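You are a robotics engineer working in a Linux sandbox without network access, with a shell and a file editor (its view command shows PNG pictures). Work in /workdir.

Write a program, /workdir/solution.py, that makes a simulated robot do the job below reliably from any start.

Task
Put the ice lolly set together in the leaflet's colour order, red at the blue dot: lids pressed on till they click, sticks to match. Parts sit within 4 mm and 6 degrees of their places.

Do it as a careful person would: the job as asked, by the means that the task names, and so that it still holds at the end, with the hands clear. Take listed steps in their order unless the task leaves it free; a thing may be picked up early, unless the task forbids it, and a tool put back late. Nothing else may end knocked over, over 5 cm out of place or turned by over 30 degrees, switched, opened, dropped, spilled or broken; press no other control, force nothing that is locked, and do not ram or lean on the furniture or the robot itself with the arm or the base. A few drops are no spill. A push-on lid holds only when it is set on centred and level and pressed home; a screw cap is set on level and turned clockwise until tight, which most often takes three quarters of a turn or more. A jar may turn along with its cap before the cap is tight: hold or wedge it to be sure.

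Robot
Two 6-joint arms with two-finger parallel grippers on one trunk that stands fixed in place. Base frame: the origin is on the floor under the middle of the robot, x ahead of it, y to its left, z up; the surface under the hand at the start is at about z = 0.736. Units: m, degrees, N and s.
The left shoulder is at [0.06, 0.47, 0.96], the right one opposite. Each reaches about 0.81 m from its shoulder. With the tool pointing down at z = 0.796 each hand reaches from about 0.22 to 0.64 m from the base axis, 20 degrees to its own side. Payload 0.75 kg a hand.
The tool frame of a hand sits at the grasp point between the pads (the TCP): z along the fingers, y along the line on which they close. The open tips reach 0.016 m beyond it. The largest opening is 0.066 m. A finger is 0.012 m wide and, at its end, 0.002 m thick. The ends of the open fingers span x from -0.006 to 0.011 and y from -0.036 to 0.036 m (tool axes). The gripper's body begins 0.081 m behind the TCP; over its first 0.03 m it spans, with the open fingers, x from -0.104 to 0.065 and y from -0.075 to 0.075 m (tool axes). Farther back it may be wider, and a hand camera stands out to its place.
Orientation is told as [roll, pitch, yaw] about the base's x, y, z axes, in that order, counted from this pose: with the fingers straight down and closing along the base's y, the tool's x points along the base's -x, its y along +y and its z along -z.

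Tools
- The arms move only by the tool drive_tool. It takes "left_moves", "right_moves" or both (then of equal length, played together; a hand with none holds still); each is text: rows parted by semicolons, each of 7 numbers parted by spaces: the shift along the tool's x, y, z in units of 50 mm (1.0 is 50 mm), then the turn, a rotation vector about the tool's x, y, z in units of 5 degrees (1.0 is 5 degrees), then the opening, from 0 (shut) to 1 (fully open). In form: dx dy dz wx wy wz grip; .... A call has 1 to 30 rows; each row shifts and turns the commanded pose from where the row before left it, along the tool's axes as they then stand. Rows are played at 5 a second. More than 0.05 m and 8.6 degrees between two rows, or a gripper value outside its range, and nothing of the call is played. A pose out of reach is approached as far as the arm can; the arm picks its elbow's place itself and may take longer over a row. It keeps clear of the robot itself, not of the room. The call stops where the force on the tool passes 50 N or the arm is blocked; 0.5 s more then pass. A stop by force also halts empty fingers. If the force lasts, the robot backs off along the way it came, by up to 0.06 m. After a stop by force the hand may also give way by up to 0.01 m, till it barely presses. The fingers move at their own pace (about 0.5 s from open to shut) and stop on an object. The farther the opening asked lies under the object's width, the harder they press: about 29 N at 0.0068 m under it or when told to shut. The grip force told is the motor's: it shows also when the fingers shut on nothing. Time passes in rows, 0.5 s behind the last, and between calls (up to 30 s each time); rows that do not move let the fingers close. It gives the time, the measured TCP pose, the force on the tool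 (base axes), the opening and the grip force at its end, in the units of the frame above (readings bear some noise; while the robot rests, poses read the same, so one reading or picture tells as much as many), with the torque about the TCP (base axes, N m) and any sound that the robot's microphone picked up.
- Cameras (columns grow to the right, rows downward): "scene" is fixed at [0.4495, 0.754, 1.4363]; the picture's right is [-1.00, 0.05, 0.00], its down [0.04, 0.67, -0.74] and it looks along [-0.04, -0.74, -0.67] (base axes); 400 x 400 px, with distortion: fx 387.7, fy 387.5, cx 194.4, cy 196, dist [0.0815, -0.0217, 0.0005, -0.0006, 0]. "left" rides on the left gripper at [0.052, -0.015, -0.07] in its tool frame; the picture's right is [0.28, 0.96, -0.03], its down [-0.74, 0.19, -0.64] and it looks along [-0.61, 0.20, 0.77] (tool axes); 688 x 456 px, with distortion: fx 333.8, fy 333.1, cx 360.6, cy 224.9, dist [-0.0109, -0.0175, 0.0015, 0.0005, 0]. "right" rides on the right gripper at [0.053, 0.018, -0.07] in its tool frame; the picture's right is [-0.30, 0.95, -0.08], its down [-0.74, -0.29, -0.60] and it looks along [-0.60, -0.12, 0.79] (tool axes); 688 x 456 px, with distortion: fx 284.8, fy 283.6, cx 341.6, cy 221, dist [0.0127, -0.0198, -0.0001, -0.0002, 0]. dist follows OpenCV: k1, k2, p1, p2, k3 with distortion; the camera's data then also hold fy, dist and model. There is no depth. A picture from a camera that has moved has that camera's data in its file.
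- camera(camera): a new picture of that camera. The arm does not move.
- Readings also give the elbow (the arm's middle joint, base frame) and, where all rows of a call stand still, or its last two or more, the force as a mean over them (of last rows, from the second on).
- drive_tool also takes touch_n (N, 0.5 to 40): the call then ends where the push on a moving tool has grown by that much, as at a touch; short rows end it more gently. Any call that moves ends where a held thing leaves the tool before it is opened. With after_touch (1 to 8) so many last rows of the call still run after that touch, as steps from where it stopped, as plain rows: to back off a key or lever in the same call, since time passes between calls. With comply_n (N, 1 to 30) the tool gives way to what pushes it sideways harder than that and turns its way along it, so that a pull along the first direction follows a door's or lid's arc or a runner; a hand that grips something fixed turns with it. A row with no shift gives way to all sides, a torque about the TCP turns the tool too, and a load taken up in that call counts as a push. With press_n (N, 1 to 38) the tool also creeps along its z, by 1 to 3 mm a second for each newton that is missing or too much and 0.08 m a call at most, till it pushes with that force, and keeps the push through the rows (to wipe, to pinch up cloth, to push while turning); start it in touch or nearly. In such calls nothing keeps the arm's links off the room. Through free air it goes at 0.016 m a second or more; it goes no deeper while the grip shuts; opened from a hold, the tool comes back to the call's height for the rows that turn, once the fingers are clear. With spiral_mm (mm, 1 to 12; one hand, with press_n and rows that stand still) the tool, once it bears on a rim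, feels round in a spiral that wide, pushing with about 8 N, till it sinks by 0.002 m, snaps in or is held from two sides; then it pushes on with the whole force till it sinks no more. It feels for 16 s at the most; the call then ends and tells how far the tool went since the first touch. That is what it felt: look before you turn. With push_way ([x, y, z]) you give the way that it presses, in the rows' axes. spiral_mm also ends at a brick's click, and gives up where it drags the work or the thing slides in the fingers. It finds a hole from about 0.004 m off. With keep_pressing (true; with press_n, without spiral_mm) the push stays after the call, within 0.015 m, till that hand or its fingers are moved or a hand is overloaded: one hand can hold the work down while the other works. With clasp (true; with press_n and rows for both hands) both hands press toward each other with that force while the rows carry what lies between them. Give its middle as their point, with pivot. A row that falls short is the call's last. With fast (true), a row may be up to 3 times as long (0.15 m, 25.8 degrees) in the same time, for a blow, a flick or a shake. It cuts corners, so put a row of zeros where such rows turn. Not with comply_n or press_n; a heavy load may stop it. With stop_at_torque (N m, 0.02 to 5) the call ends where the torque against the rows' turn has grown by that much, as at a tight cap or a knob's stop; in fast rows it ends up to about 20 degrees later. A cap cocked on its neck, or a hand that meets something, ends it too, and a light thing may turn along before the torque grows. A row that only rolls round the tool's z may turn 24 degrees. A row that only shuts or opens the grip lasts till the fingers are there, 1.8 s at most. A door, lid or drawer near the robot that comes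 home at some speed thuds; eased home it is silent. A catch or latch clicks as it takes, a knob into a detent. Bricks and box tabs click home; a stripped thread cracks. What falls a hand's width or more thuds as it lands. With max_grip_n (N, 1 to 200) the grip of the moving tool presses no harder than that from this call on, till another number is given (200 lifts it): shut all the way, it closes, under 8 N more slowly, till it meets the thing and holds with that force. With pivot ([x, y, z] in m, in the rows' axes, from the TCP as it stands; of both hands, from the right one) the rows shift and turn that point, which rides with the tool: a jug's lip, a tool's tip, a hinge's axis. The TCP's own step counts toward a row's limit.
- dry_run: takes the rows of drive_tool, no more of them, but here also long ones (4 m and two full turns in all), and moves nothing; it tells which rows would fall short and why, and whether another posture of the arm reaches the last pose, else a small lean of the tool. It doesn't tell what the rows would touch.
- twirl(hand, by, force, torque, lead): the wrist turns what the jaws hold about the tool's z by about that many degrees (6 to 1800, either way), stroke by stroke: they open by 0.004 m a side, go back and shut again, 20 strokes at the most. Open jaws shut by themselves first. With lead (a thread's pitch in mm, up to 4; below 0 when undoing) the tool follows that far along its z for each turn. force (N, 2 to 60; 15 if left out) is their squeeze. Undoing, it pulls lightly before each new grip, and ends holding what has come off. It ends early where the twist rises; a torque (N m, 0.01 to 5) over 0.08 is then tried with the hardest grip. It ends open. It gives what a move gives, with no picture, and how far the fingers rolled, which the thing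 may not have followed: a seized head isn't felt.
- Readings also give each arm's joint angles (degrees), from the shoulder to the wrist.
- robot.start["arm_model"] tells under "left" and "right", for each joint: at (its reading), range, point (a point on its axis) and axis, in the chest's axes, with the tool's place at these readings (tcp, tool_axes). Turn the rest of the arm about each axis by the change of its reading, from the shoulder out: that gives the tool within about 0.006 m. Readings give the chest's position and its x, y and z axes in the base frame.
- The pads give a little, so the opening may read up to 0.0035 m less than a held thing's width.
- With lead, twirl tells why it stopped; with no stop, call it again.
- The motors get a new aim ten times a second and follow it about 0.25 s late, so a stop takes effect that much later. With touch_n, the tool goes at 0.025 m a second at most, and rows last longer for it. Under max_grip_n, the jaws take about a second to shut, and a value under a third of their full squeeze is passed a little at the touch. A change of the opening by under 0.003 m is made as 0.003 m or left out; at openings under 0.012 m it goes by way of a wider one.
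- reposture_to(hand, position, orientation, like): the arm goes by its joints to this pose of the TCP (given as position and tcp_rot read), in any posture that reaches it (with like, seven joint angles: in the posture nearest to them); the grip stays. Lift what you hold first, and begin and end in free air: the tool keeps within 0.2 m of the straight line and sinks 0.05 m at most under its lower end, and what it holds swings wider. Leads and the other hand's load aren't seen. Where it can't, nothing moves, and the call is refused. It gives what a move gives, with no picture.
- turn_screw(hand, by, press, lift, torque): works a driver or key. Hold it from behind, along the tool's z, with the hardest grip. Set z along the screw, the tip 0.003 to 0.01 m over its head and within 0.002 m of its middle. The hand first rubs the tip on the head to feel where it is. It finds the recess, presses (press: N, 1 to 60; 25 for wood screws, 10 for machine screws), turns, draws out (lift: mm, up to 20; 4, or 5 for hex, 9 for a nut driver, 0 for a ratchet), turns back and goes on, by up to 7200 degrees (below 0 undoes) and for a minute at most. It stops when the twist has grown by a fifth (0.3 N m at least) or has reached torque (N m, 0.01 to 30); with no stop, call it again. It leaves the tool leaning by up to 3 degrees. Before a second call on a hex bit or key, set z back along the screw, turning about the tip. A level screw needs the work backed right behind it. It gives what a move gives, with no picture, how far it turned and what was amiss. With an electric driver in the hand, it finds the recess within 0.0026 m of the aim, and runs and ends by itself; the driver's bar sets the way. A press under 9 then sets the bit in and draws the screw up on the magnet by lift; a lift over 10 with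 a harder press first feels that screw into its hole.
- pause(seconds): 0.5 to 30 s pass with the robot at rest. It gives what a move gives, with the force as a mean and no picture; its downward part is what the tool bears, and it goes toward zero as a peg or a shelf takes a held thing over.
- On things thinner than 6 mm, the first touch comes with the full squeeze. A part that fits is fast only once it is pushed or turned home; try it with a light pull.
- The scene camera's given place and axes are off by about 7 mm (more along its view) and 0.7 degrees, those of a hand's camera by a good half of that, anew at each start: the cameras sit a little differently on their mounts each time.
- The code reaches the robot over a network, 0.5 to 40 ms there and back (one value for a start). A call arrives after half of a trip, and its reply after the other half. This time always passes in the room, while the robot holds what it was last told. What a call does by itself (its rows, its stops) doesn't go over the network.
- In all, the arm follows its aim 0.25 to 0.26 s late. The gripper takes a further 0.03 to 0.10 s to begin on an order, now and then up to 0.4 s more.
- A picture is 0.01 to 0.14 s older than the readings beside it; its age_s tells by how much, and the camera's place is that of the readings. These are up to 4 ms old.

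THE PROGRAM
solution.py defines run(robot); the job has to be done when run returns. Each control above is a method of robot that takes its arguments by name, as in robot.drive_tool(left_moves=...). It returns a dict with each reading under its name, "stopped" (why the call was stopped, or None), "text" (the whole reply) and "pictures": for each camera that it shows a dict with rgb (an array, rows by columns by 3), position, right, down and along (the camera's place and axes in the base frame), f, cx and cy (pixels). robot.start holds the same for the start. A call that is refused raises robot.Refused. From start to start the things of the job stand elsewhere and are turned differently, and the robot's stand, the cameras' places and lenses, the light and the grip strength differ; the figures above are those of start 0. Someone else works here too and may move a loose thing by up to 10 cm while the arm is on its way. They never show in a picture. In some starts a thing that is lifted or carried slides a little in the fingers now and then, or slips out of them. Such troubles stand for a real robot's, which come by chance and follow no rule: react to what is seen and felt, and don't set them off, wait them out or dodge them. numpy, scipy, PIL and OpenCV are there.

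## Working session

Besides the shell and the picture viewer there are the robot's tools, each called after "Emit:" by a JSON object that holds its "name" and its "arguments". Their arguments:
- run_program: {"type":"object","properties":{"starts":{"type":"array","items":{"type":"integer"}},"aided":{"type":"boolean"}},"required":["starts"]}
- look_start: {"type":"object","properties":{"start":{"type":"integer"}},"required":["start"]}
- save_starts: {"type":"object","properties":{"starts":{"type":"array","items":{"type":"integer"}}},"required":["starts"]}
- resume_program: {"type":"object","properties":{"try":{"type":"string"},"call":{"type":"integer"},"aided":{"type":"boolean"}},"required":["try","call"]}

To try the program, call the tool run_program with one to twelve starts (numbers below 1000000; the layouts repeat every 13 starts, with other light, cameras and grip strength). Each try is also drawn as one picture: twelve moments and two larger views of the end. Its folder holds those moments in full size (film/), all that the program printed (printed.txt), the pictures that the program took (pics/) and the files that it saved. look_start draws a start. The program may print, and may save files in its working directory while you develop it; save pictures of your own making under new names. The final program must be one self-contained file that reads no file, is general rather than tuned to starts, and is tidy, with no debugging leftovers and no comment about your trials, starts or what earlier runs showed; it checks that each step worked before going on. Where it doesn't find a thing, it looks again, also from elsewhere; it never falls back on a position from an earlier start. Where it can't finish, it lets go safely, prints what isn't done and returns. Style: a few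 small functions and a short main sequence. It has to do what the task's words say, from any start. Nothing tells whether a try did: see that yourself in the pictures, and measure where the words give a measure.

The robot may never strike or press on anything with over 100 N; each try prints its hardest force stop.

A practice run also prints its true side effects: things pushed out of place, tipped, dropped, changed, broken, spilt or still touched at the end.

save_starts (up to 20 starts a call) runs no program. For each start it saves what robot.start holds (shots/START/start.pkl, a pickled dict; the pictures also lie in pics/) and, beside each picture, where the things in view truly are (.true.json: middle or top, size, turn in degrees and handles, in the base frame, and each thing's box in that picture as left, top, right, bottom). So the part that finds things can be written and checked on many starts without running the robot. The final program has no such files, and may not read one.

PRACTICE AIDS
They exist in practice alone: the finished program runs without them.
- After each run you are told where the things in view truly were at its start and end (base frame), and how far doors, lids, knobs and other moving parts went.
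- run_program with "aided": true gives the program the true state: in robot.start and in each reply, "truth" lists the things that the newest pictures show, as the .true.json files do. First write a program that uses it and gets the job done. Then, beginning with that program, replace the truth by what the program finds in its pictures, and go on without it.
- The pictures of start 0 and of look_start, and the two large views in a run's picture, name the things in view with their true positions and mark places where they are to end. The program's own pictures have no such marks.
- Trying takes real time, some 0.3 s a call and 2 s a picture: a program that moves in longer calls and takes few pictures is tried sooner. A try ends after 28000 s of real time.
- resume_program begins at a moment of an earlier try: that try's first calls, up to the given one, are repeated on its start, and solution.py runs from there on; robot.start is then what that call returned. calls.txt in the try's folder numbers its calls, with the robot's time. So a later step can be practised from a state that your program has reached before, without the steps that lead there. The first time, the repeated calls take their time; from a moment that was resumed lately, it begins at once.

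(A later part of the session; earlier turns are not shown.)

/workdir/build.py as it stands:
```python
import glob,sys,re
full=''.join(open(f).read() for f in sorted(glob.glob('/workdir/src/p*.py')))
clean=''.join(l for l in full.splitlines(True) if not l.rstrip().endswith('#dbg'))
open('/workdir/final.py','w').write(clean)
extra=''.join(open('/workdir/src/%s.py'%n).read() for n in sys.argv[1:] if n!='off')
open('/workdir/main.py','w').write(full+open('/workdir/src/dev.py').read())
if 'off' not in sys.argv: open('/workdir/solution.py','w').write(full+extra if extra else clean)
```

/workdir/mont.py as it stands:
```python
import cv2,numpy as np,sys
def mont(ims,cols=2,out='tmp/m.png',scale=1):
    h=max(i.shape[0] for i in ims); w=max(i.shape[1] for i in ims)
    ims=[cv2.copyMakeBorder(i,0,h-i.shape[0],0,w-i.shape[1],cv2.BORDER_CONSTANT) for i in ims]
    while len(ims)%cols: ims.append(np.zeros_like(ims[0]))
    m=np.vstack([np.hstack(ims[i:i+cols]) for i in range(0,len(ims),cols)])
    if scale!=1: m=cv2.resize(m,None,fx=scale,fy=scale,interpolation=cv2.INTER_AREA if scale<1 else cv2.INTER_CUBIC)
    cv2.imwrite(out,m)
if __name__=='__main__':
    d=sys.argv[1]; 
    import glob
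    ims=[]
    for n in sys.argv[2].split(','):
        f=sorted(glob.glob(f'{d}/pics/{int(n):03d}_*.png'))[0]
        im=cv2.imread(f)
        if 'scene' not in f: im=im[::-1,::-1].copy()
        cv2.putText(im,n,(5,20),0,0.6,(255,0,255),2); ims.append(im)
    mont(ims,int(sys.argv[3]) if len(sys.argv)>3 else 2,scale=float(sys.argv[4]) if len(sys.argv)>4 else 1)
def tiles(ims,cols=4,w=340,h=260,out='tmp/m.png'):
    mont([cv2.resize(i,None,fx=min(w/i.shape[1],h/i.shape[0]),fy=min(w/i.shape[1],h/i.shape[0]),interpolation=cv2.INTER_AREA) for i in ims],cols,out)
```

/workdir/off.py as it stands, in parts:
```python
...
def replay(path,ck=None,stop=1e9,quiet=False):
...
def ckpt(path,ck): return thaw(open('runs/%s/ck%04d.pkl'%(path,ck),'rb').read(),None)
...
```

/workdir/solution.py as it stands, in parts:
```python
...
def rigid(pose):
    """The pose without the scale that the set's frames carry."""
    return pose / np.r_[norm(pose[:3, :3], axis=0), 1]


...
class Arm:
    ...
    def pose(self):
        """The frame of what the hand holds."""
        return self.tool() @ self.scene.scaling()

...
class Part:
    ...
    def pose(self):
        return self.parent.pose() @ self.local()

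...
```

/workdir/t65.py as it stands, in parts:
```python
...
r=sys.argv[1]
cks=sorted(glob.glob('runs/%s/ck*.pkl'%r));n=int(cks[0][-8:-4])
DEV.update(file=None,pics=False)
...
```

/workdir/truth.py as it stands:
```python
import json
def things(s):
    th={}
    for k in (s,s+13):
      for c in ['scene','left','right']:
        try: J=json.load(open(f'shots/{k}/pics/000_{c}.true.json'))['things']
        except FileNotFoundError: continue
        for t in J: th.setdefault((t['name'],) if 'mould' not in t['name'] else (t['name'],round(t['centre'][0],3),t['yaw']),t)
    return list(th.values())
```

Emit:
{"name": "run_program", "arguments": {"starts": [333,334,335,336,337,338,339,340,341,342,343,344]}}

```text
start 333: the program ran to its end; ended at 896 s after 655 calls; force stops 0; side effects: none; picture: runs/054_start333/film.png
truly, at the start (base frame, m): lolly stand middle [0.36, 0.057, 0.769], turned -47.0 degrees; lolly mould middle [0.557, 0.271, 0.787], turned 53.0 degrees; red lolly stick middle [0.596, 0.062, 0.807], turned -94.0 degrees; lolly mould middle [0.348, 0.337, 0.787], turned -33.0 degrees; yellow lolly stick middle [0.589, -0.041, 0.807], turned -94.0 degrees; lolly mould middle [0.504, 0.349, 0.787], turned -12.0 degrees; green lolly stick middle [0.6, 0.113, 0.807], turned -94.0 degrees; lolly mould middle [0.528, 0.201, 0.787], turned -133.0 degrees; blue lolly stick middle [0.593, 0.01, 0.807], turned -94.0 degrees; red drip lid middle [0.436, -0.223, 0.753], turned 149.0 degrees; yellow drip lid middle [0.653, -0.128, 0.753], turned -75.0 degrees; green drip lid middle [0.567, -0.194, 0.753], turned 35.0 degrees; blue drip lid middle [0.361, -0.276, 0.753], turned -26.0 degrees; stick holder middle [0.596, 0.036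, 0.763], turned -94.0 degrees
truly, at the end (base frame, m): lolly stand middle [0.353, 0.063, 0.769], turned -47.0 degrees; lolly mould middle [0.377, 0.036, 0.793], turned -47.0 degrees; red lolly stick middle [0.279, 0.143, 0.828], turned 134.0 degrees; lolly mould middle [0.328, 0.089, 0.793], turned -47.0 degrees; yellow lolly stick middle [0.329, 0.089, 0.828], turned -47.0 degrees; lolly mould middle [0.427, -0.016, 0.793], turned -47.0 degrees; green lolly stick middle [0.377, 0.036, 0.828], turned 134.0 degrees; lolly mould middle [0.279, 0.142, 0.793], turned 133.0 degrees; blue lolly stick middle [0.427, -0.017, 0.828], turned -47.0 degrees; red drip lid middle [0.279, 0.142, 0.839], turned 135.0 degrees; yellow drip lid middle [0.328, 0.089, 0.839], turned -47.0 degrees; green drip lid middle [0.377, 0.036, 0.839], turned 134.0 degrees; blue drip lid middle [0.427, -0.016, 0.839], turned 133.0 degrees
The lolly set is put together.

start 334: the program ran to its end; ended at 915 s after 743 calls; force stops 0; side effects: none; picture: runs/054_start334/film.png
truly, at the start (base frame, m): lolly stand middle [0.44, 0.054, 0.769], turned 92.0 degrees; lolly mould middle [0.372, 0.316, 0.787], turned -179.0 degrees; red lolly stick middle [0.569, 0.046, 0.807], turned -100.0 degrees; lolly mould middle [0.336, 0.173, 0.787], turned -57.0 degrees; yellow lolly stick middle [0.551, -0.054, 0.807], turned -100.0 degrees; lolly mould middle [0.505, 0.263, 0.787], turned 132.0 degrees; green lolly stick middle [0.581, 0.096, 0.807], turned -100.0 degrees; lolly mould middle [0.527, 0.16, 0.787], turned -24.0 degrees; blue lolly stick middle [0.563, -0.005, 0.807], turned -100.0 degrees; red drip lid middle [0.372, -0.176, 0.752], turned 164.0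 degrees; yellow drip lid middle [0.57, -0.146, 0.752], turned 88.0 degrees; green drip lid middle [0.568, -0.348, 0.752], turned 159.0 degrees; blue drip lid middle [0.467, -0.14, 0.752], turned 164.0 degrees; stick holder middle [0.566, 0.021, 0.763], turned -100.0 degrees
truly, at the end (base frame, m): lolly stand middle [0.436, 0.049, 0.769], turned 92.0 degrees; lolly mould middle [0.432, 0.156, 0.792], turned 92.0 degrees; red lolly stick middle [0.439, -0.058, 0.828], turned -89.0 degrees; lolly mould middle [0.436, 0.013, 0.792], turned -88.0 degrees; yellow lolly stick middle [0.437, 0.013, 0.828], turned -87.0 degrees; lolly mould middle [0.434, 0.084, 0.792], turned 92.0 degrees; green lolly stick middle [0.434, 0.084, 0.828], turned -88.0 degrees; lolly mould middle [0.439, -0.058, 0.792], turned -88.0 degrees; blue lolly stick middle [0.432, 0.156, 0.828], turned -90.0 degrees; red drip lid middle [0.439, -0.058, 0.839], turned -89.0 degrees; yellow drip lid middle [0.436, 0.013, 0.839], turned 92.0 degrees; green drip lid middle [0.434, 0.084, 0.839], turned -87.0 degrees; blue drip lid middle [0.432, 0.156, 0.839], turned 90.0 degrees
The lolly set is put together.

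start 335: the program ran to its end; ended at 972 s after 738 calls; force stops 0; side effects: none; picture: runs/054_start335/film.png
truly, at the start (base frame, m): lolly stand middle [0.393, -0.071, 0.768], turned -82.0 degrees; lolly mould middle [0.377, 0.194, 0.785], turned -65.0 degrees; red lolly stick middle [0.596, 0.039, 0.805], turned -93.0 degrees; lolly mould middle [0.42, 0.403, 0.785], turned 101.0 degrees; yellow lolly stick middle [0.59, -0.062, 0.805], turned -93.0 degrees; lolly mould middle [0.498, 0.167, 0.785], turned 27.0 degrees; green lolly stick middle [0.596, -0.012, 0.805], turned -93.0 degrees; lolly mould middle [0.502, 0.278, 0.785], turned 127.0 degrees; blue lolly stick middle [0.586, 0.087, 0.805], turned -91.0 degrees; red drip lid middle [0.352, -0.345, 0.751], turned -13.0 degrees; yellow drip lid middle [0.593, -0.157, 0.751], turned -30.0 degrees; green drip lid middle [0.674, -0.287, 0.751], turned 53.0 degrees; blue drip lid middle [0.542, -0.297, 0.751], turned -163.0 degrees; stick holder middle [0.596, 0.014, 0.762], turned -93.0 degrees
truly, at the end (base frame, m): lolly stand middle [0.388, -0.074, 0.768], turned -82.0 degrees; lolly mould middle [0.384, -0.04, 0.79], turned -82.0 degrees; red lolly stick middle [0.375, 0.031, 0.825], turned -84.0 degrees; lolly mould middle [0.402, -0.179, 0.79], turned 98.0 degrees; yellow lolly stick middle [0.383, -0.04, 0.825], turned -81.0 degrees; lolly mould middle [0.393, -0.11, 0.79], turned -82.0 degrees; green lolly stick middle [0.393, -0.11, 0.825], turned -81.0 degrees; lolly mould middle [0.375, 0.031, 0.79], turned 98.0 degrees; blue lolly stick middle [0.402, -0.18, 0.825], turned -84.0 degrees; red drip lid middle [0.375, 0.031, 0.836], turned -83.0 degrees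; yellow drip lid middle [0.384, -0.04, 0.836], turned -81.0 degrees; green drip lid middle [0.393, -0.11, 0.836], turned 99.0 degrees; blue drip lid middle [0.402, -0.179, 0.836], turned -84.0 degrees
The lolly set is put together.

start 336: the program ran to its end; ended at 1121 s after 760 calls; force stops 0; side effects: none; picture: runs/054_start336/film.png
truly, at the start (base frame, m): lolly stand middle [0.345, 0.155, 0.776], turned -30.0 degrees; lolly mould middle [0.362, 0.354, 0.795], turned 22.0 degrees; red lolly stick middle [0.575, 0.133, 0.816], turned -85.0 degrees; lolly mould middle [0.575, 0.265, 0.795], turned 86.0 degrees; yellow lolly stick middle [0.585, 0.026, 0.816], turned -85.0 degrees; lolly mould middle [0.66, 0.167, 0.795], turned -180.0 degrees; green lolly stick middle [0.574, 0.187, 0.816], turned -85.0 degrees; lolly mould middle [0.643, 0.23, 0.795], turned -75.0 degrees; blue lolly stick middle [0.583, 0.08, 0.816], turned -85.0 degrees; red drip lid middle [0.358, -0.04, 0.758], turned 159.0 degrees; yellow drip lid middle [0.561, -0.052, 0.758], turned -20.0 degrees; green drip lid middle [0.587, -0.183, 0.758], turned 25.0 degrees; blue drip lid middle [0.49, -0.247, 0.758], turned 90.0 degrees; stick holder middle [0.579, 0.106, 0.769], turned -85.0 degrees
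truly, at the end (base frame, m): lolly stand middle [0.34, 0.16, 0.776], turned -31.0 degrees; lolly mould middle [0.308, 0.179, 0.8], turned -31.0 degrees; red lolly stick middle [0.243, 0.218, 0.837], turned -31.0 degrees; lolly mould middle [0.243, 0.218, 0.8], turned -31.0 degrees; yellow lolly stick middle [0.308, 0.179, 0.837], turned -31.0 degrees; lolly mould middle [0.437, 0.101, 0.8], turned 149.0 degrees; green lolly stick middle [0.372, 0.141, 0.837], turned 148.0 degrees; lolly mould middle [0.372, 0.141, 0.8], turned 149.0 degrees; blue lolly stick middle [0.437, 0.1, 0.837], turned 150.0 degrees; red drip lid middle [0.243, 0.218, 0.849], turned -31.0 degrees; yellow drip lid middle [0.308, 0.179, 0.849], turned -31.0 degrees; green drip lid middle [0.372, 0.141, 0.849], turned 148.0 degrees; blue drip lid middle [0.437, 0.101, 0.849], turned 150.0 degrees
The lolly set is put together.

start 337: the program ran to its end; ended at 887 s after 705 calls; force stops 0; side effects: none; picture: runs/054_start337/film.png
truly, at the start (base frame, m): lolly stand middle [0.371, 0.028, 0.762], turned -13.0 degrees; lolly mould middle [0.612, 0.436, 0.779], turned 60.0 degrees; red lolly stick middle [0.573, 0.093, 0.798], turned 91.0 degrees; lolly mould middle [0.439, 0.215, 0.779], turned 13.0 degrees; yellow lolly stick middle [0.573, 0.044, 0.798], turned -89.0 degrees; lolly mould middle [0.491, 0.188, 0.779], turned -99.0 degrees; green lolly stick middle [0.571, 0.193, 0.798], turned -89.0 degrees; lolly mould middle [0.507, 0.332, 0.779], turned -150.0 degrees; blue lolly stick middle [0.569, 0.143, 0.798], turned 91.0 degrees; red drip lid middle [0.535, -0.14, 0.745], turned 174.0 degrees; yellow drip lid middle [0.555, -0.074, 0.745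], turned 169.0 degrees; green drip lid middle [0.5, -0.236, 0.745], turned 67.0 degrees; blue drip lid middle [0.394, -0.202, 0.745], turned -171.0 degrees; stick holder middle [0.571, 0.118, 0.756], turned -89.0 degrees
truly, at the end (base frame, m): lolly stand middle [0.366, 0.029, 0.762], turned -13.0 degrees; lolly mould middle [0.331, 0.037, 0.784], turned -13.0 degrees; red lolly stick middle [0.263, 0.052, 0.818], turned -12.0 degrees; lolly mould middle [0.4, 0.02, 0.784], turned -13.0 degrees; yellow lolly stick middle [0.331, 0.037, 0.818], turned 167.0 degrees; lolly mould middle [0.264, 0.051, 0.784], turned 167.0 degrees; green lolly stick middle [0.4, 0.02, 0.818], turned 167.0 degrees; lolly mould middle [0.467, 0.005, 0.784], turned 167.0 degrees; blue lolly stick middle [0.467, 0.006, 0.818], turned 166.0 degrees; red drip lid middle [0.264, 0.051, 0.829], turned 167.0 degrees; yellow drip lid middle [0.331, 0.037, 0.829], turned 167.0 degrees; green drip lid middle [0.4, 0.02, 0.829], turned -13.0 degrees; blue drip lid middle [0.467, 0.005, 0.829], turned 166.0 degrees
The lolly set is put together.

start 338: the program ran to its end; ended at 935 s after 769 calls; force stops 0; side effects: none; picture: runs/054_start338/film.png
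truly, at the start (base frame, m): lolly stand middle [0.361, 0.069, 0.763], turned -76.0 degrees; lolly mould middle [0.496, 0.402, 0.782], turned -5.0 degrees; red lolly stick middle [0.548, 0.163, 0.802], turned -91.0 degrees; lolly mould middle [0.576, 0.262, 0.782], turned 148.0 degrees; yellow lolly stick middle [0.546, 0.057, 0.802], turned -91.0 degrees; lolly mould middle [0.395, 0.359, 0.782], turned -9.0 degrees; green lolly stick middle [0.545, 0.004, 0.802], turned -91.0 degrees; lolly mould middle [0.481, 0.313, 0.782], turned 172.0 degrees; blue lolly stick middle [0.547, 0.11, 0.802], turned -91.0 degrees; red drip lid middle [0.505, -0.21, 0.745], turned 46.0 degrees; yellow drip lid middle [0.301, -0.084, 0.745], turned -168.0 degrees; green drip lid middle [0.376, -0.219, 0.745], turned -9.0 degrees; blue drip lid middle [0.556, -0.083, 0.745], turned 3.0 degrees; stick holder middle [0.545, 0.083, 0.757], turned -91.0 degrees
truly, at the end (base frame, m): lolly stand middle [0.361, 0.064, 0.763], turned -75.0 degrees; lolly mould middle [0.332, 0.172, 0.787], turned -75.0 degrees; red lolly stick middle [0.332, 0.172, 0.824], turned -74.0 degrees; lolly mould middle [0.389, -0.045, 0.787], turned 104.0 degrees; yellow lolly stick middle [0.351, 0.1, 0.824], turned -72.0 degrees; lolly mould middle [0.351, 0.1, 0.787], turned -74.0 degrees; green lolly stick middle [0.369, 0.029, 0.824], turned -76.0 degrees; lolly mould middle [0.37, 0.029, 0.787], turned 104.0 degrees; blue lolly stick middle [0.389, -0.045, 0.824], turned -75.0 degrees; red drip lid middle [0.332, 0.172, 0.835], turned 106.0 degrees; yellow drip lid middle [0.351, 0.1, 0.835], turned 106.0 degrees; green drip lid middle [0.37, 0.029, 0.835], turned 104.0 degrees; blue drip lid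 middle [0.389, -0.045, 0.835], turned 105.0 degrees
The lolly set is put together.

start 339: the program ran to its end; ended at 935 s after 771 calls; force stops 0; side effects: none; picture: runs/054_start339/film.png
truly, at the start (base frame, m): lolly stand middle [0.393, -0.069, 0.758], turned -38.0 degrees; lolly mould middle [0.477, 0.062, 0.775], turned 50.0 degrees; red lolly stick middle [0.579, -0.124, 0.794], turned -79.0 degrees; lolly mould middle [0.414, 0.159, 0.775], turned 104.0 degrees; yellow lolly stick middle [0.602, -0.22, 0.794], turned -79.0 degrees; lolly mould middle [0.584, 0.28, 0.775], turned 173.0 degrees; green lolly stick middle [0.575, -0.174, 0.794], turned -69.0 degrees; lolly mould middle [0.464, 0.301, 0.775], turned -9.0 degrees; blue lolly stick middle [0.573, -0.076, 0.794], turned -79.0 degrees; red drip lid middle [0.504, -0.349, 0.742], turned -2.0 degrees; yellow drip lid middle [0.401, -0.292, 0.742], turned -161.0 degrees; green drip lid middle [0.38, -0.39, 0.742], turned -43.0 degrees; blue drip lid middle [0.594, -0.303, 0.742], turned -177.0 degrees; stick holder middle [0.586, -0.148, 0.752], turned -79.0 degrees; leaflet middle [0.748, -0.139, 0.859], turned -93.0 degrees
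truly, at the end (base frame, m): lolly stand middle [0.382, -0.073, 0.758], turned -37.0 degrees; lolly mould middle [0.464, -0.135, 0.78], turned -37.0 degrees; red lolly stick middle [0.3, -0.011, 0.814], turned -38.0 degrees; lolly mould middle [0.3, -0.011, 0.78], turned 142.0 degrees; yellow lolly stick middle [0.355, -0.053, 0.814], turned -36.0 degrees; lolly mould middle [0.41, -0.094, 0.78], turned 143.0 degrees; green lolly stick middle [0.41, -0.094, 0.814], turned -36.0 degrees; lolly mould middle [0.355, -0.053, 0.78], turned -37.0 degrees; blue lolly stick middle [0.464, -0.135, 0.814], turned -38.0 degrees; red drip lid middle [0.3, -0.011, 0.824], turned 143.0 degrees; yellow drip lid middle [0.355, -0.053, 0.824], turned -36.0 degrees; green drip lid middle [0.41, -0.094, 0.824], turned -36.0 degrees; blue drip lid middle [0.464, -0.135, 0.824], turned 143.0 degrees
white mould: the white mould is not to be seen in the fingers
The lolly set is put together.

start 340: the program ran to its end; ended at 947 s after 752 calls; force stops 0; side effects: none; picture: runs/054_start340/film.png
truly, at the start (base frame, m): lolly stand middle [0.398, 0.048, 0.766], turned -154.0 degrees; lolly mould middle [0.489, 0.434, 0.785], turned -65.0 degrees; red lolly stick middle [0.627, 0.098, 0.805], turned -97.0 degrees; lolly mould middle [0.341, 0.274, 0.785], turned 66.0 degrees; yellow lolly stick middle [0.624, 0.045, 0.805], turned 83.0 degrees; lolly mould middle [0.411, 0.382, 0.785], turned 94.0 degrees; green lolly stick middle [0.637, 0.151, 0.805], turned -97.0 degrees; lolly mould middle [0.477, 0.335, 0.785], turned 93.0 degrees; blue lolly stick middle [0.615, -0.008, 0.805], turned 83.0 degrees; red drip lid middle [0.667, -0.314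, 0.748], turned -26.0 degrees; yellow drip lid middle [0.584, -0.173, 0.748], turned 113.0 degrees; green drip lid middle [0.374, -0.233, 0.748], turned -152.0 degrees; blue drip lid middle [0.476, -0.276, 0.748], turned -100.0 degrees
truly, at the end (base frame, m): lolly stand middle [0.392, 0.045, 0.766], turned -155.0 degrees; lolly mould middle [0.494, 0.092, 0.79], turned 25.0 degrees; red lolly stick middle [0.494, 0.092, 0.827], turned -154.0 degrees; lolly mould middle [0.29, -0.004, 0.79], turned 25.0 degrees; yellow lolly stick middle [0.425, 0.06, 0.827], turned 24.0 degrees; lolly mould middle [0.358, 0.028, 0.79], turned -155.0 degrees; green lolly stick middle [0.357, 0.028, 0.827], turned -155.0 degrees; lolly mould middle [0.425, 0.06, 0.79], turned -155.0 degrees; blue lolly stick middle [0.289, -0.004, 0.827], turned 25.0 degrees; red drip lid middle [0.494, 0.092, 0.838], turned 25.0 degrees; yellow drip lid middle [0.425, 0.06, 0.838], turned -156.0 degrees; green drip lid middle [0.358, 0.028, 0.838], turned -155.0 degrees; blue drip lid middle [0.29, -0.004, 0.838], turned -155.0 degrees
The lolly set is put together.

start 341: the program ran to its end; ended at 936 s after 759 calls; force stops 0; side effects: none; picture: runs/054_start341/film.png
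truly, at the start (base frame, m): lolly stand middle [0.339, -0.087, 0.771], turned 86.0 degrees; lolly mould middle [0.5, 0.235, 0.787], turned 114.0 degrees; red lolly stick middle [0.576, 0.025, 0.806], turned -105.0 degrees; lolly mould middle [0.457, 0.305, 0.787], turned -40.0 degrees; yellow lolly stick middle [0.553, -0.069, 0.806], turned -105.0 degrees; lolly mould middle [0.661, 0.168, 0.787], turned -165.0 degrees; blue lolly stick middle [0.566, -0.023, 0.806], turned -105.0 degrees; red drip lid middle [0.605, -0.257, 0.755], turned 154.0 degrees; yellow drip lid middle [0.429, -0.375, 0.755], turned -103.0 degrees; green drip lid middle [0.527, -0.295, 0.755], turned -168.0 degrees; blue drip lid middle [0.477, -0.202, 0.755], turned -110.0 degrees; stick holder middle [0.571, 0.001, 0.765], turned -105.0 degrees
truly, at the end (base frame, m): lolly stand middle [0.338, -0.085, 0.771], turned 87.0 degrees; lolly mould middle [0.345, 0.017, 0.792], turned 87.0 degrees; red lolly stick middle [0.333, -0.186, 0.826], turned -91.0 degrees; lolly mould middle [0.34, -0.051, 0.792], turned -93.0 degrees; yellow lolly stick middle [0.336, -0.119, 0.826], turned -94.0 degrees; lolly mould middle [0.336, -0.119, 0.792], turned 87.0 degrees; green lolly stick middle [0.34, -0.05, 0.826], turned -93.0 degrees; lolly mould middle [0.333, -0.186, 0.792], turned -93.0 degrees; blue lolly stick middle [0.345, 0.017, 0.826], turned -92.0 degrees; red drip lid middle [0.333, -0.186, 0.836], turned -92.0 degrees; yellow drip lid middle [0.336, -0.119, 0.836], turned -94.0 degrees; green drip lid middle [0.34, -0.051, 0.836], turned -93.0 degrees; blue drip lid middle [0.345, 0.017, 0.836], turned -91.0 degrees
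The lolly set is put together.

start 342: the program ran to its end; ended at 871 s after 668 calls; force stops 0; side effects: none; picture: runs/054_start342/film.png
truly, at the start (base frame, m): lolly stand middle [0.377, 0.064, 0.756], turned -89.0 degrees; lolly mould middle [0.662, 0.074, 0.773], turned -87.0 degrees; red lolly stick middle [0.542, 0.072, 0.793], turned 77.0 degrees; lolly mould middle [0.492, 0.346, 0.773], turned 164.0 degrees; yellow lolly stick middle [0.55, 0.019, 0.793], turned -99.0 degrees; lolly mould middle [0.628, 0.296, 0.773], turned -168.0 degrees; green lolly stick middle [0.575, 0.166, 0.793], turned -99.0 degrees; lolly mould middle [0.538, 0.26, 0.773], turned -157.0 degrees; blue lolly stick middle [0.564, 0.117, 0.793], turned 81.0 degrees; red drip lid middle [0.451, -0.197, 0.739], turned -111.0 degrees; yellow drip lid middle [0.568, -0.176, 0.739], turned 98.0 degrees; green drip lid middle [0.581, -0.296, 0.739], turned 41.0 degrees; blue drip lid middle [0.51, -0.092, 0.739], turned 111.0 degrees; stick holder middle [0.561, 0.093, 0.75], turned -99.0 degrees
truly, at the end (base frame, m): lolly stand middle [0.375, 0.065, 0.756], turned -88.0 degrees; lolly mould middle [0.37, 0.169, 0.778], turned -88.0 degrees; red lolly stick middle [0.37, 0.17, 0.813], turned 92.0 degrees; lolly mould middle [0.373, 0.099, 0.778], turned 92.0 degrees; yellow lolly stick middle [0.373, 0.099, 0.813], turned -88.0 degrees; lolly mould middle [0.379, -0.04, 0.778], turned 92.0 degrees; green lolly stick middle [0.377, 0.031, 0.813], turned -87.0 degrees; lolly mould middle [0.377, 0.031, 0.778], turned 92.0 degrees; blue lolly stick middle [0.379, -0.04, 0.813], turned 90.0 degrees; red drip lid middle [0.37, 0.169, 0.823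], turned -87.0 degrees; yellow drip lid middle [0.373, 0.099, 0.823], turned 92.0 degrees; green drip lid middle [0.377, 0.031, 0.823], turned 93.0 degrees; blue drip lid middle [0.379, -0.04, 0.823], turned 90.0 degrees
The lolly set is put together.

start 343: the program ran to its end; ended at 962 s after 745 calls; force stops 0; side effects: none; picture: runs/054_start343/film.png
truly, at the start (base frame, m): lolly stand middle [0.408, -0.062, 0.771], turned 97.0 degrees; lolly mould middle [0.38, 0.119, 0.788], turned -153.0 degrees; red lolly stick middle [0.597, -0.03, 0.807], turned 86.0 degrees; lolly mould middle [0.423, 0.259, 0.788], turned -15.0 degrees; yellow lolly stick middle [0.594, -0.08, 0.807], turned -94.0 degrees; lolly mould middle [0.526, 0.059, 0.788], turned -107.0 degrees; green lolly stick middle [0.603, 0.068, 0.807], turned -94.0 degrees; lolly mould middle [0.529, 0.186, 0.788], turned -25.0 degrees; blue lolly stick middle [0.597, 0.019, 0.807], turned 86.0 degrees; red drip lid middle [0.55, -0.143, 0.754], turned 11.0 degrees; yellow drip lid middle [0.712, -0.251, 0.754], turned 134.0 degrees; green drip lid middle [0.298, -0.212, 0.754], turned 138.0 degrees; blue drip lid middle [0.423, -0.308, 0.754], turned 49.0 degrees; stick holder middle [0.597, -0.006, 0.765], turned -94.0 degrees
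truly, at the end (base frame, m): lolly stand middle [0.403, -0.063, 0.771], turned 96.0 degrees; lolly mould middle [0.415, -0.167, 0.793], turned -84.0 degrees; red lolly stick middle [0.415, -0.167, 0.827], turned 98.0 degrees; lolly mould middle [0.399, -0.028, 0.793], turned -84.0 degrees; yellow lolly stick middle [0.406, -0.098, 0.827], turned -84.0 degrees; lolly mould middle [0.391, 0.04, 0.793], turned -84.0 degrees; green lolly stick middle [0.399, -0.029, 0.827], turned -82.0 degrees; lolly mould middle [0.406, -0.098, 0.793], turned -83.0 degrees; blue lolly stick middle [0.392, 0.04, 0.827], turned 96.0 degrees; red drip lid middle [0.415, -0.167, 0.838], turned 97.0 degrees; yellow drip lid middle [0.406, -0.098, 0.838], turned 96.0 degrees; green drip lid middle [0.399, -0.028, 0.838], turned -83.0 degrees; blue drip lid middle [0.391, 0.04, 0.838], turned 97.0 degrees
The lolly set is put together.

start 344: the program ran to its end; ended at 1037 s after 907 calls; force stops 0; side effects: none; picture: runs/054_start344/film.png
truly, at the start (base frame, m): lolly stand middle [0.3, 0.089, 0.763], turned -82.0 degrees; lolly mould middle [0.43, 0.296, 0.78], turned -76.0 degrees; red lolly stick middle [0.523, -0.005, 0.798], turned 125.0 degrees; lolly mould middle [0.6, 0.452, 0.78], turned -81.0 degrees; yellow lolly stick middle [0.55, -0.044, 0.798], turned -55.0 degrees; lolly mould middle [0.452, 0.38, 0.78], turned -114.0 degrees; green lolly stick middle [0.47, 0.072, 0.798], turned -55.0 degrees; lolly mould middle [0.547, 0.213, 0.78], turned 115.0 degrees; blue lolly stick middle [0.494, 0.032, 0.798], turned 125.0 degrees; red drip lid middle [0.538, -0.154, 0.748], turned 25.0 degrees; yellow drip lid middle [0.678, -0.196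, 0.748], turned -34.0 degrees; green drip lid middle [0.564, -0.277, 0.748], turned -59.0 degrees; blue drip lid middle [0.468, -0.226, 0.748], turned 95.0 degrees; stick holder middle [0.509, 0.013, 0.758], turned -55.0 degrees; leaflet middle [0.76, 0.161, 0.877], turned -88.0 degrees
truly, at the end (base frame, m): lolly stand middle [0.293, 0.089, 0.763], turned -82.0 degrees; lolly mould middle [0.307, -0.008, 0.784], turned -81.0 degrees; red lolly stick middle [0.278, 0.186, 0.817], turned 100.0 degrees; lolly mould middle [0.278, 0.187, 0.784], turned -81.0 degrees; yellow lolly stick middle [0.289, 0.121, 0.817], turned -83.0 degrees; lolly mould middle [0.289, 0.121, 0.784], turned -82.0 degrees; green lolly stick middle [0.298, 0.056, 0.817], turned -81.0 degrees; lolly mould middle [0.298, 0.057, 0.784], turned 98.0 degrees; blue lolly stick middle [0.307, -0.008, 0.817], turned 100.0 degrees; red drip lid middle [0.278, 0.187, 0.827], turned 99.0 degrees; yellow drip lid middle [0.289, 0.121, 0.827], turned 99.0 degrees; green drip lid middle [0.298, 0.057, 0.827], turned 99.0 degrees; blue drip lid middle [0.307, -0.008, 0.827], turned 99.0 degrees
yellow stick: the left arm cannot reach there
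The lolly set is put together.
```

View /workdir/runs/054_start339/film.png

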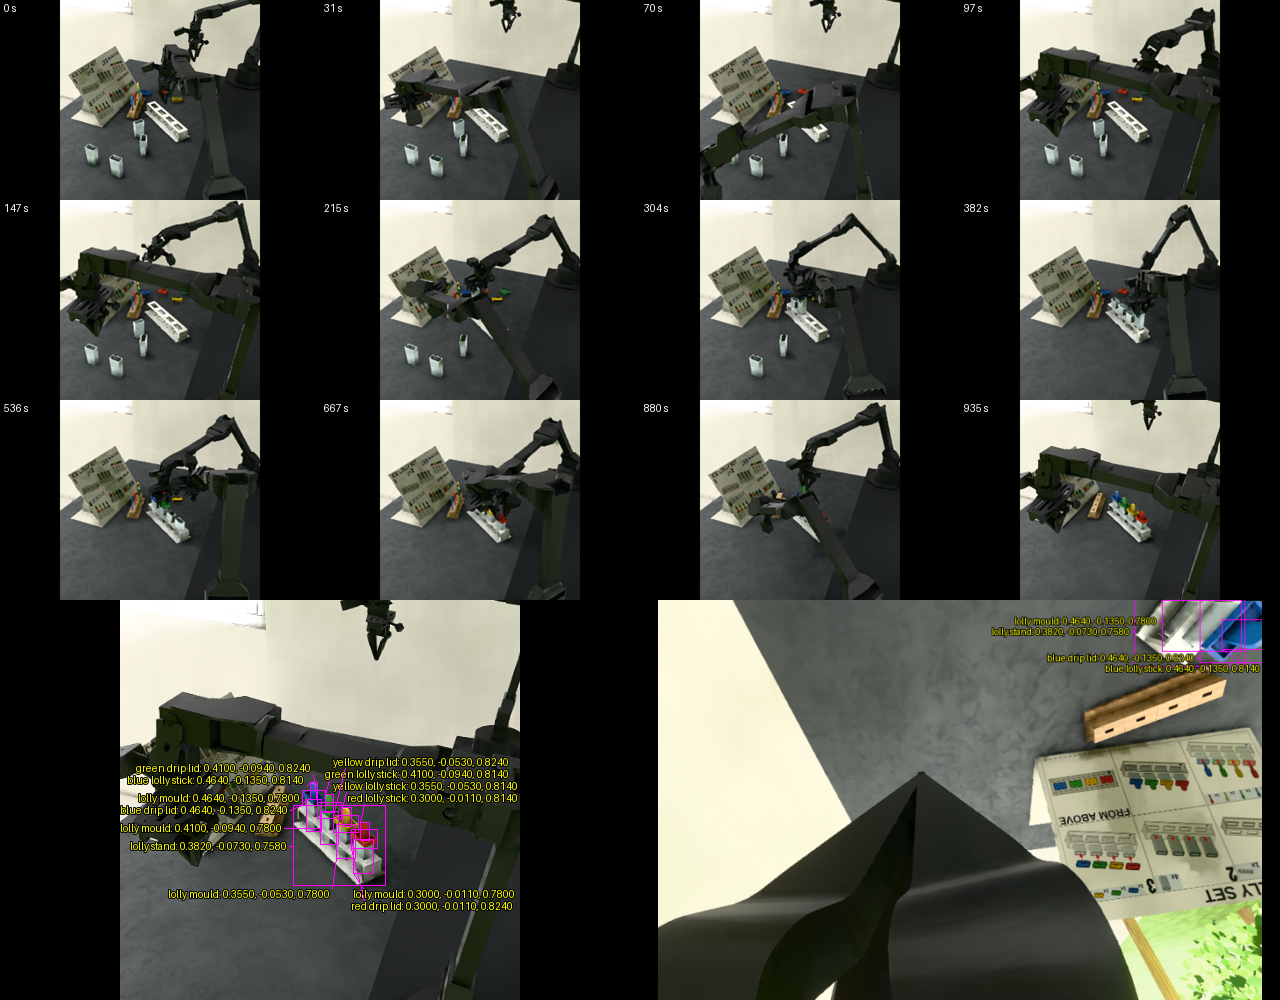

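View /workdir/runs/054_start344/film.png

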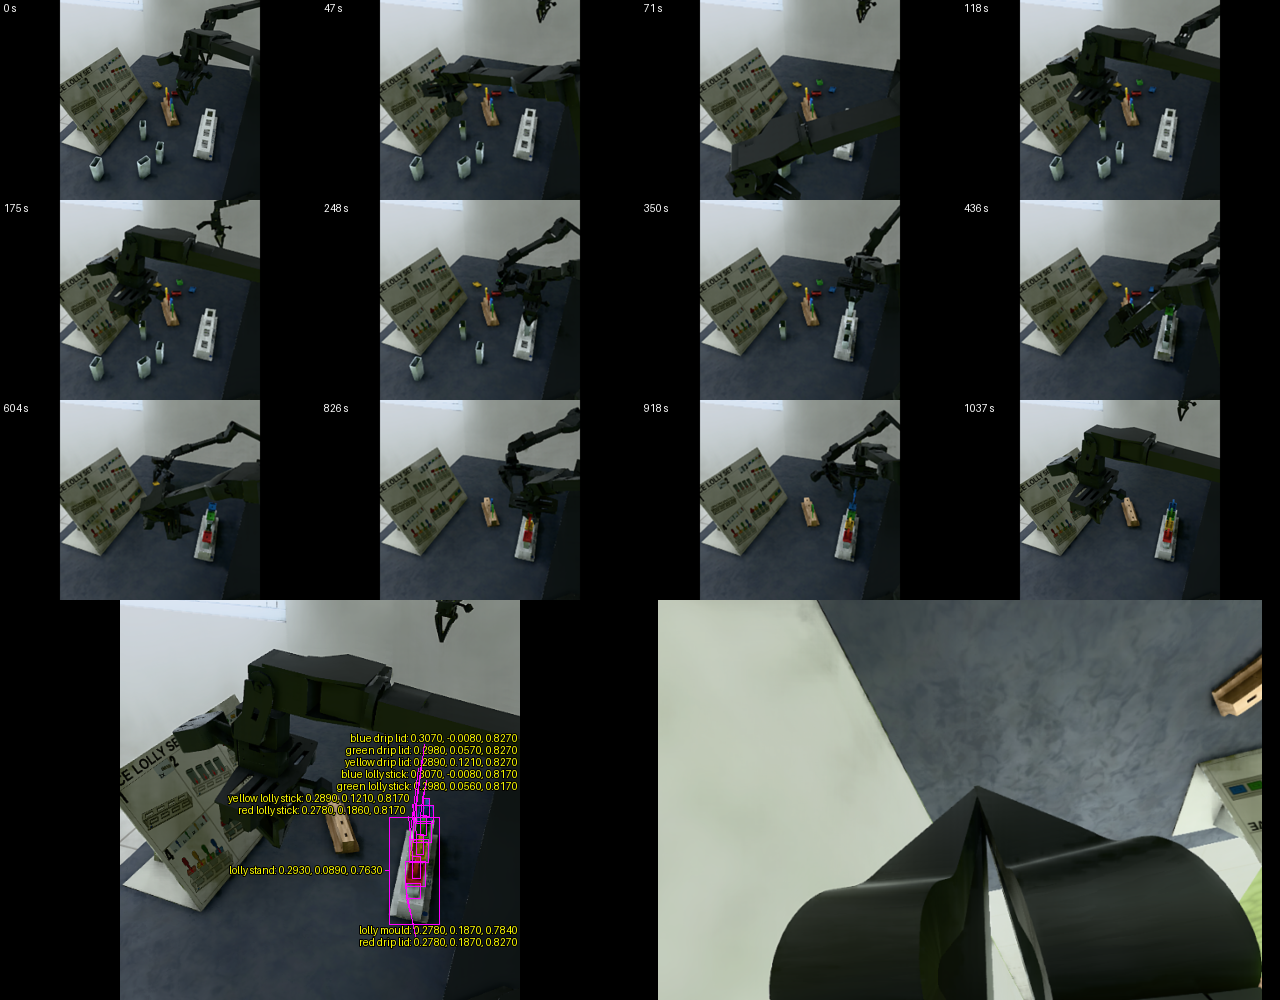

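```bash
cd /workdir && cmp solution.py tmp/final_054.py && cmp solution.py runs/054_start344/solution.py && echo same; python3 - <<'EOF'
import glob,os,cv2
from mont import tiles
ims=[]
for r in sorted(glob.glob('runs/054_*')):
    fs=sorted([f for f in glob.glob(r+'/pics/*.png') if 'scene' not in f],key=lambda f:int(os.path.basename(f).split('_')[0]))
    for f in (fs[-4],):
        im=cv2.imread(f)[::-1,::-1].copy()[130:];cv2.putText(im,r[-3:],(5,25),0,0.9,(255,0,255),2);ims.append(im)
tiles(ims,3,560,270)
EOF
grep -n "#" solution.py | cut -c1-130
```

```text
same
23:# ---------------------------------------------------------------- poses
63:# ---------------------------------------------------------------- shapes
174:# ---------------------------------------------------------------- pictures
393:# ---------------------------------------------------------------- arms
600:# ---------------------------------------------------------------- the scene
679:        # Till the leaflet is found, the arms keep out of the whole far side of the table.
760:# ---------------------------------------------------------------- paths and viewpoints
928:# ---------------------------------------------------------------- finding things
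1127:# ---------------------------------------------------------------- grasps
1129:# For each kind: heights at which to hold it and its sizes there (mm), and how well it must be lined up (m).
1134:# Where a part is to go, and how deep it goes in there (m).
1136:# The tool's pose in the part's frame, the width between the pads, the opening to come with, the share of margins used.
1139:# A skew grasp turns the part as the fingers shut, and with a stick its holder, which may turn only a little.
1275:# ---------------------------------------------------------------- handling
1554:# ---------------------------------------------------------------- the job
```

View /workdir/tmp/m.png

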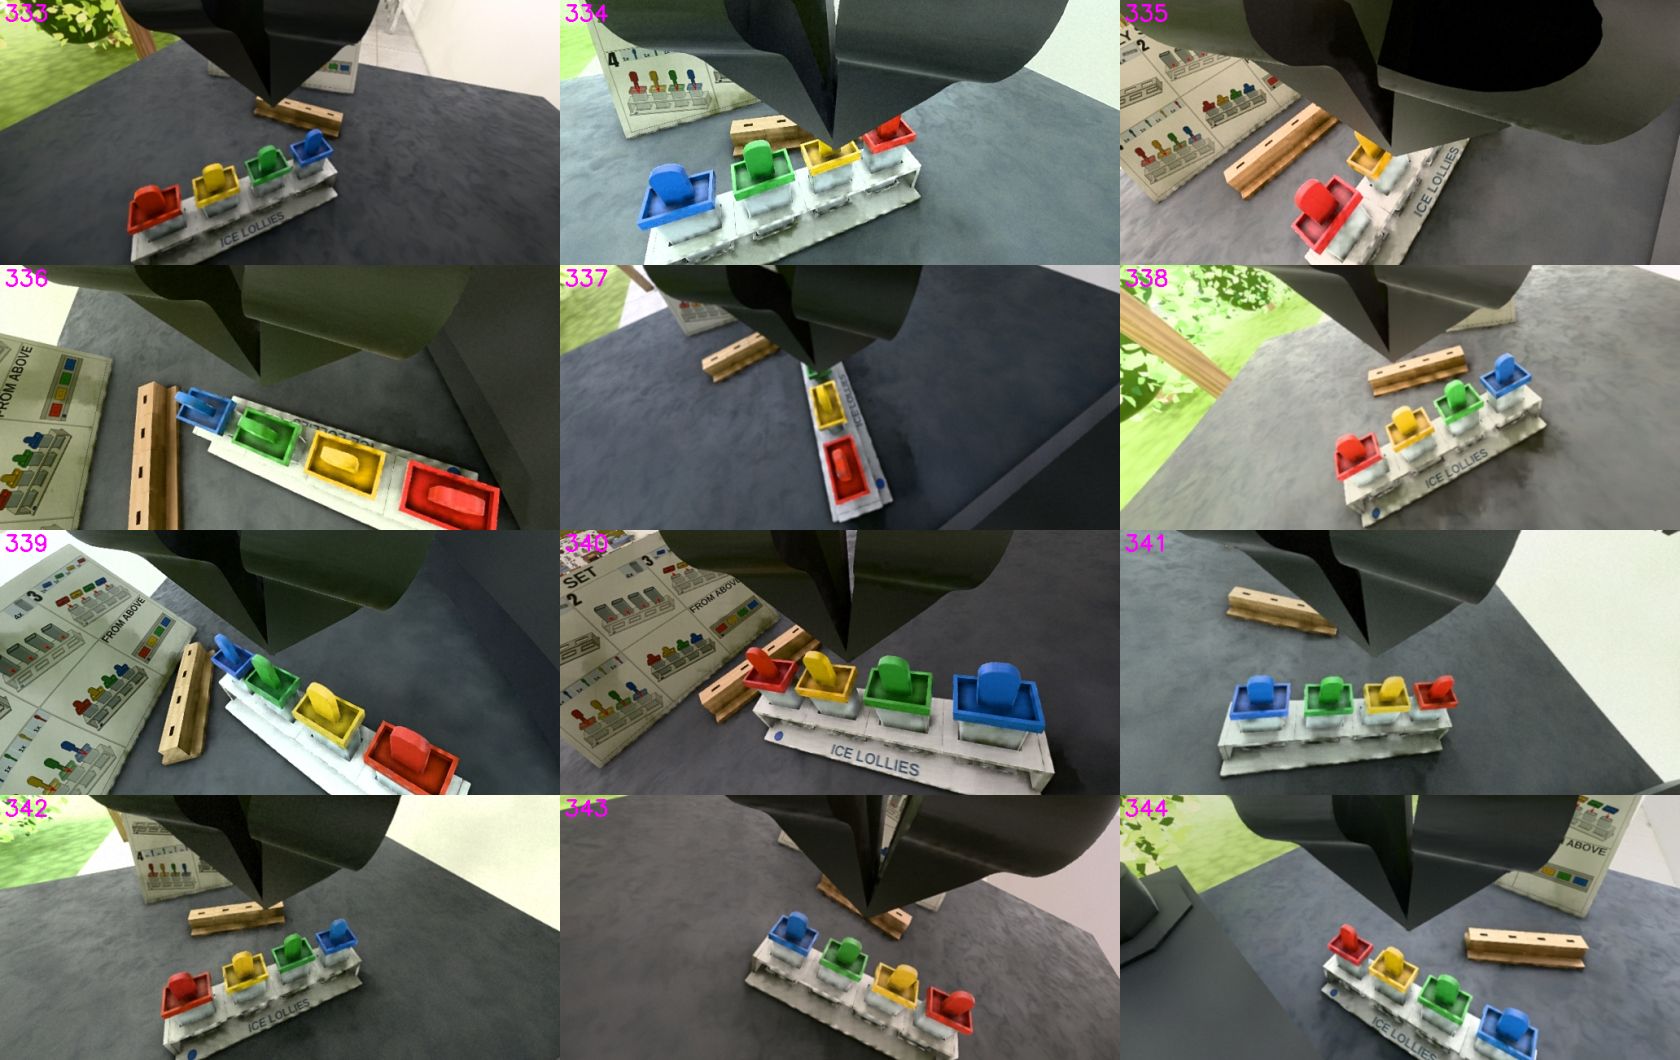

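```bash
cd /workdir && cat > t66.py <<'EOF'
import os,re
os.environ['NB']='1'
from off import *
r='043_start304'
for n in (535,557,602):
    ck=max(int(f[-8:-4]) for f in glob.glob('runs/%s/ck*.pkl'%r) if int(f[-8:-4])<n)
    print('believed up before: %.1f'%rigid(ckpt(r,ck).lids['yellow'].pose())[2,2],end=' ')
    scene,F=replay(r,ck,n,True);print('   after: %.1f'%rigid(scene.lids['yellow'].pose())[2,2])
EOF
python3 t66.py; cmp solution.py runs/054_start344/solution.py && echo "solution.py is the version last run"; head -22 solution.py
```

```text
believed up before: -1.0 ENDED End(535)
   after: 1.0
believed up before: 0.0 ENDED End(557)
   after: -0.0
believed up before: 1.0 yellow lid: there is no way to bring the yellow lid to its place
ENDED End(602)
   after: -1.0
solution.py is the version last run
"""Assemble the ice lolly set: moulds into the stand, lids onto the moulds, sticks through the lids.

The hand cameras fit edge models to the things. One Kalman filter holds the things' poses and the
errors of both arms. Grasps, views and paths are searched against these models.
"""
import contextlib
import functools
import itertools
import math
import re
from collections import namedtuple

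import cv2
import numpy as np
from numpy.linalg import inv, norm
from scipy.ndimage import binary_fill_holes, map_coordinates
from scipy.spatial.transform import Rotation

MM, DEG = 1e-3, math.pi / 180
RNG = np.random.default_rng(0)
```

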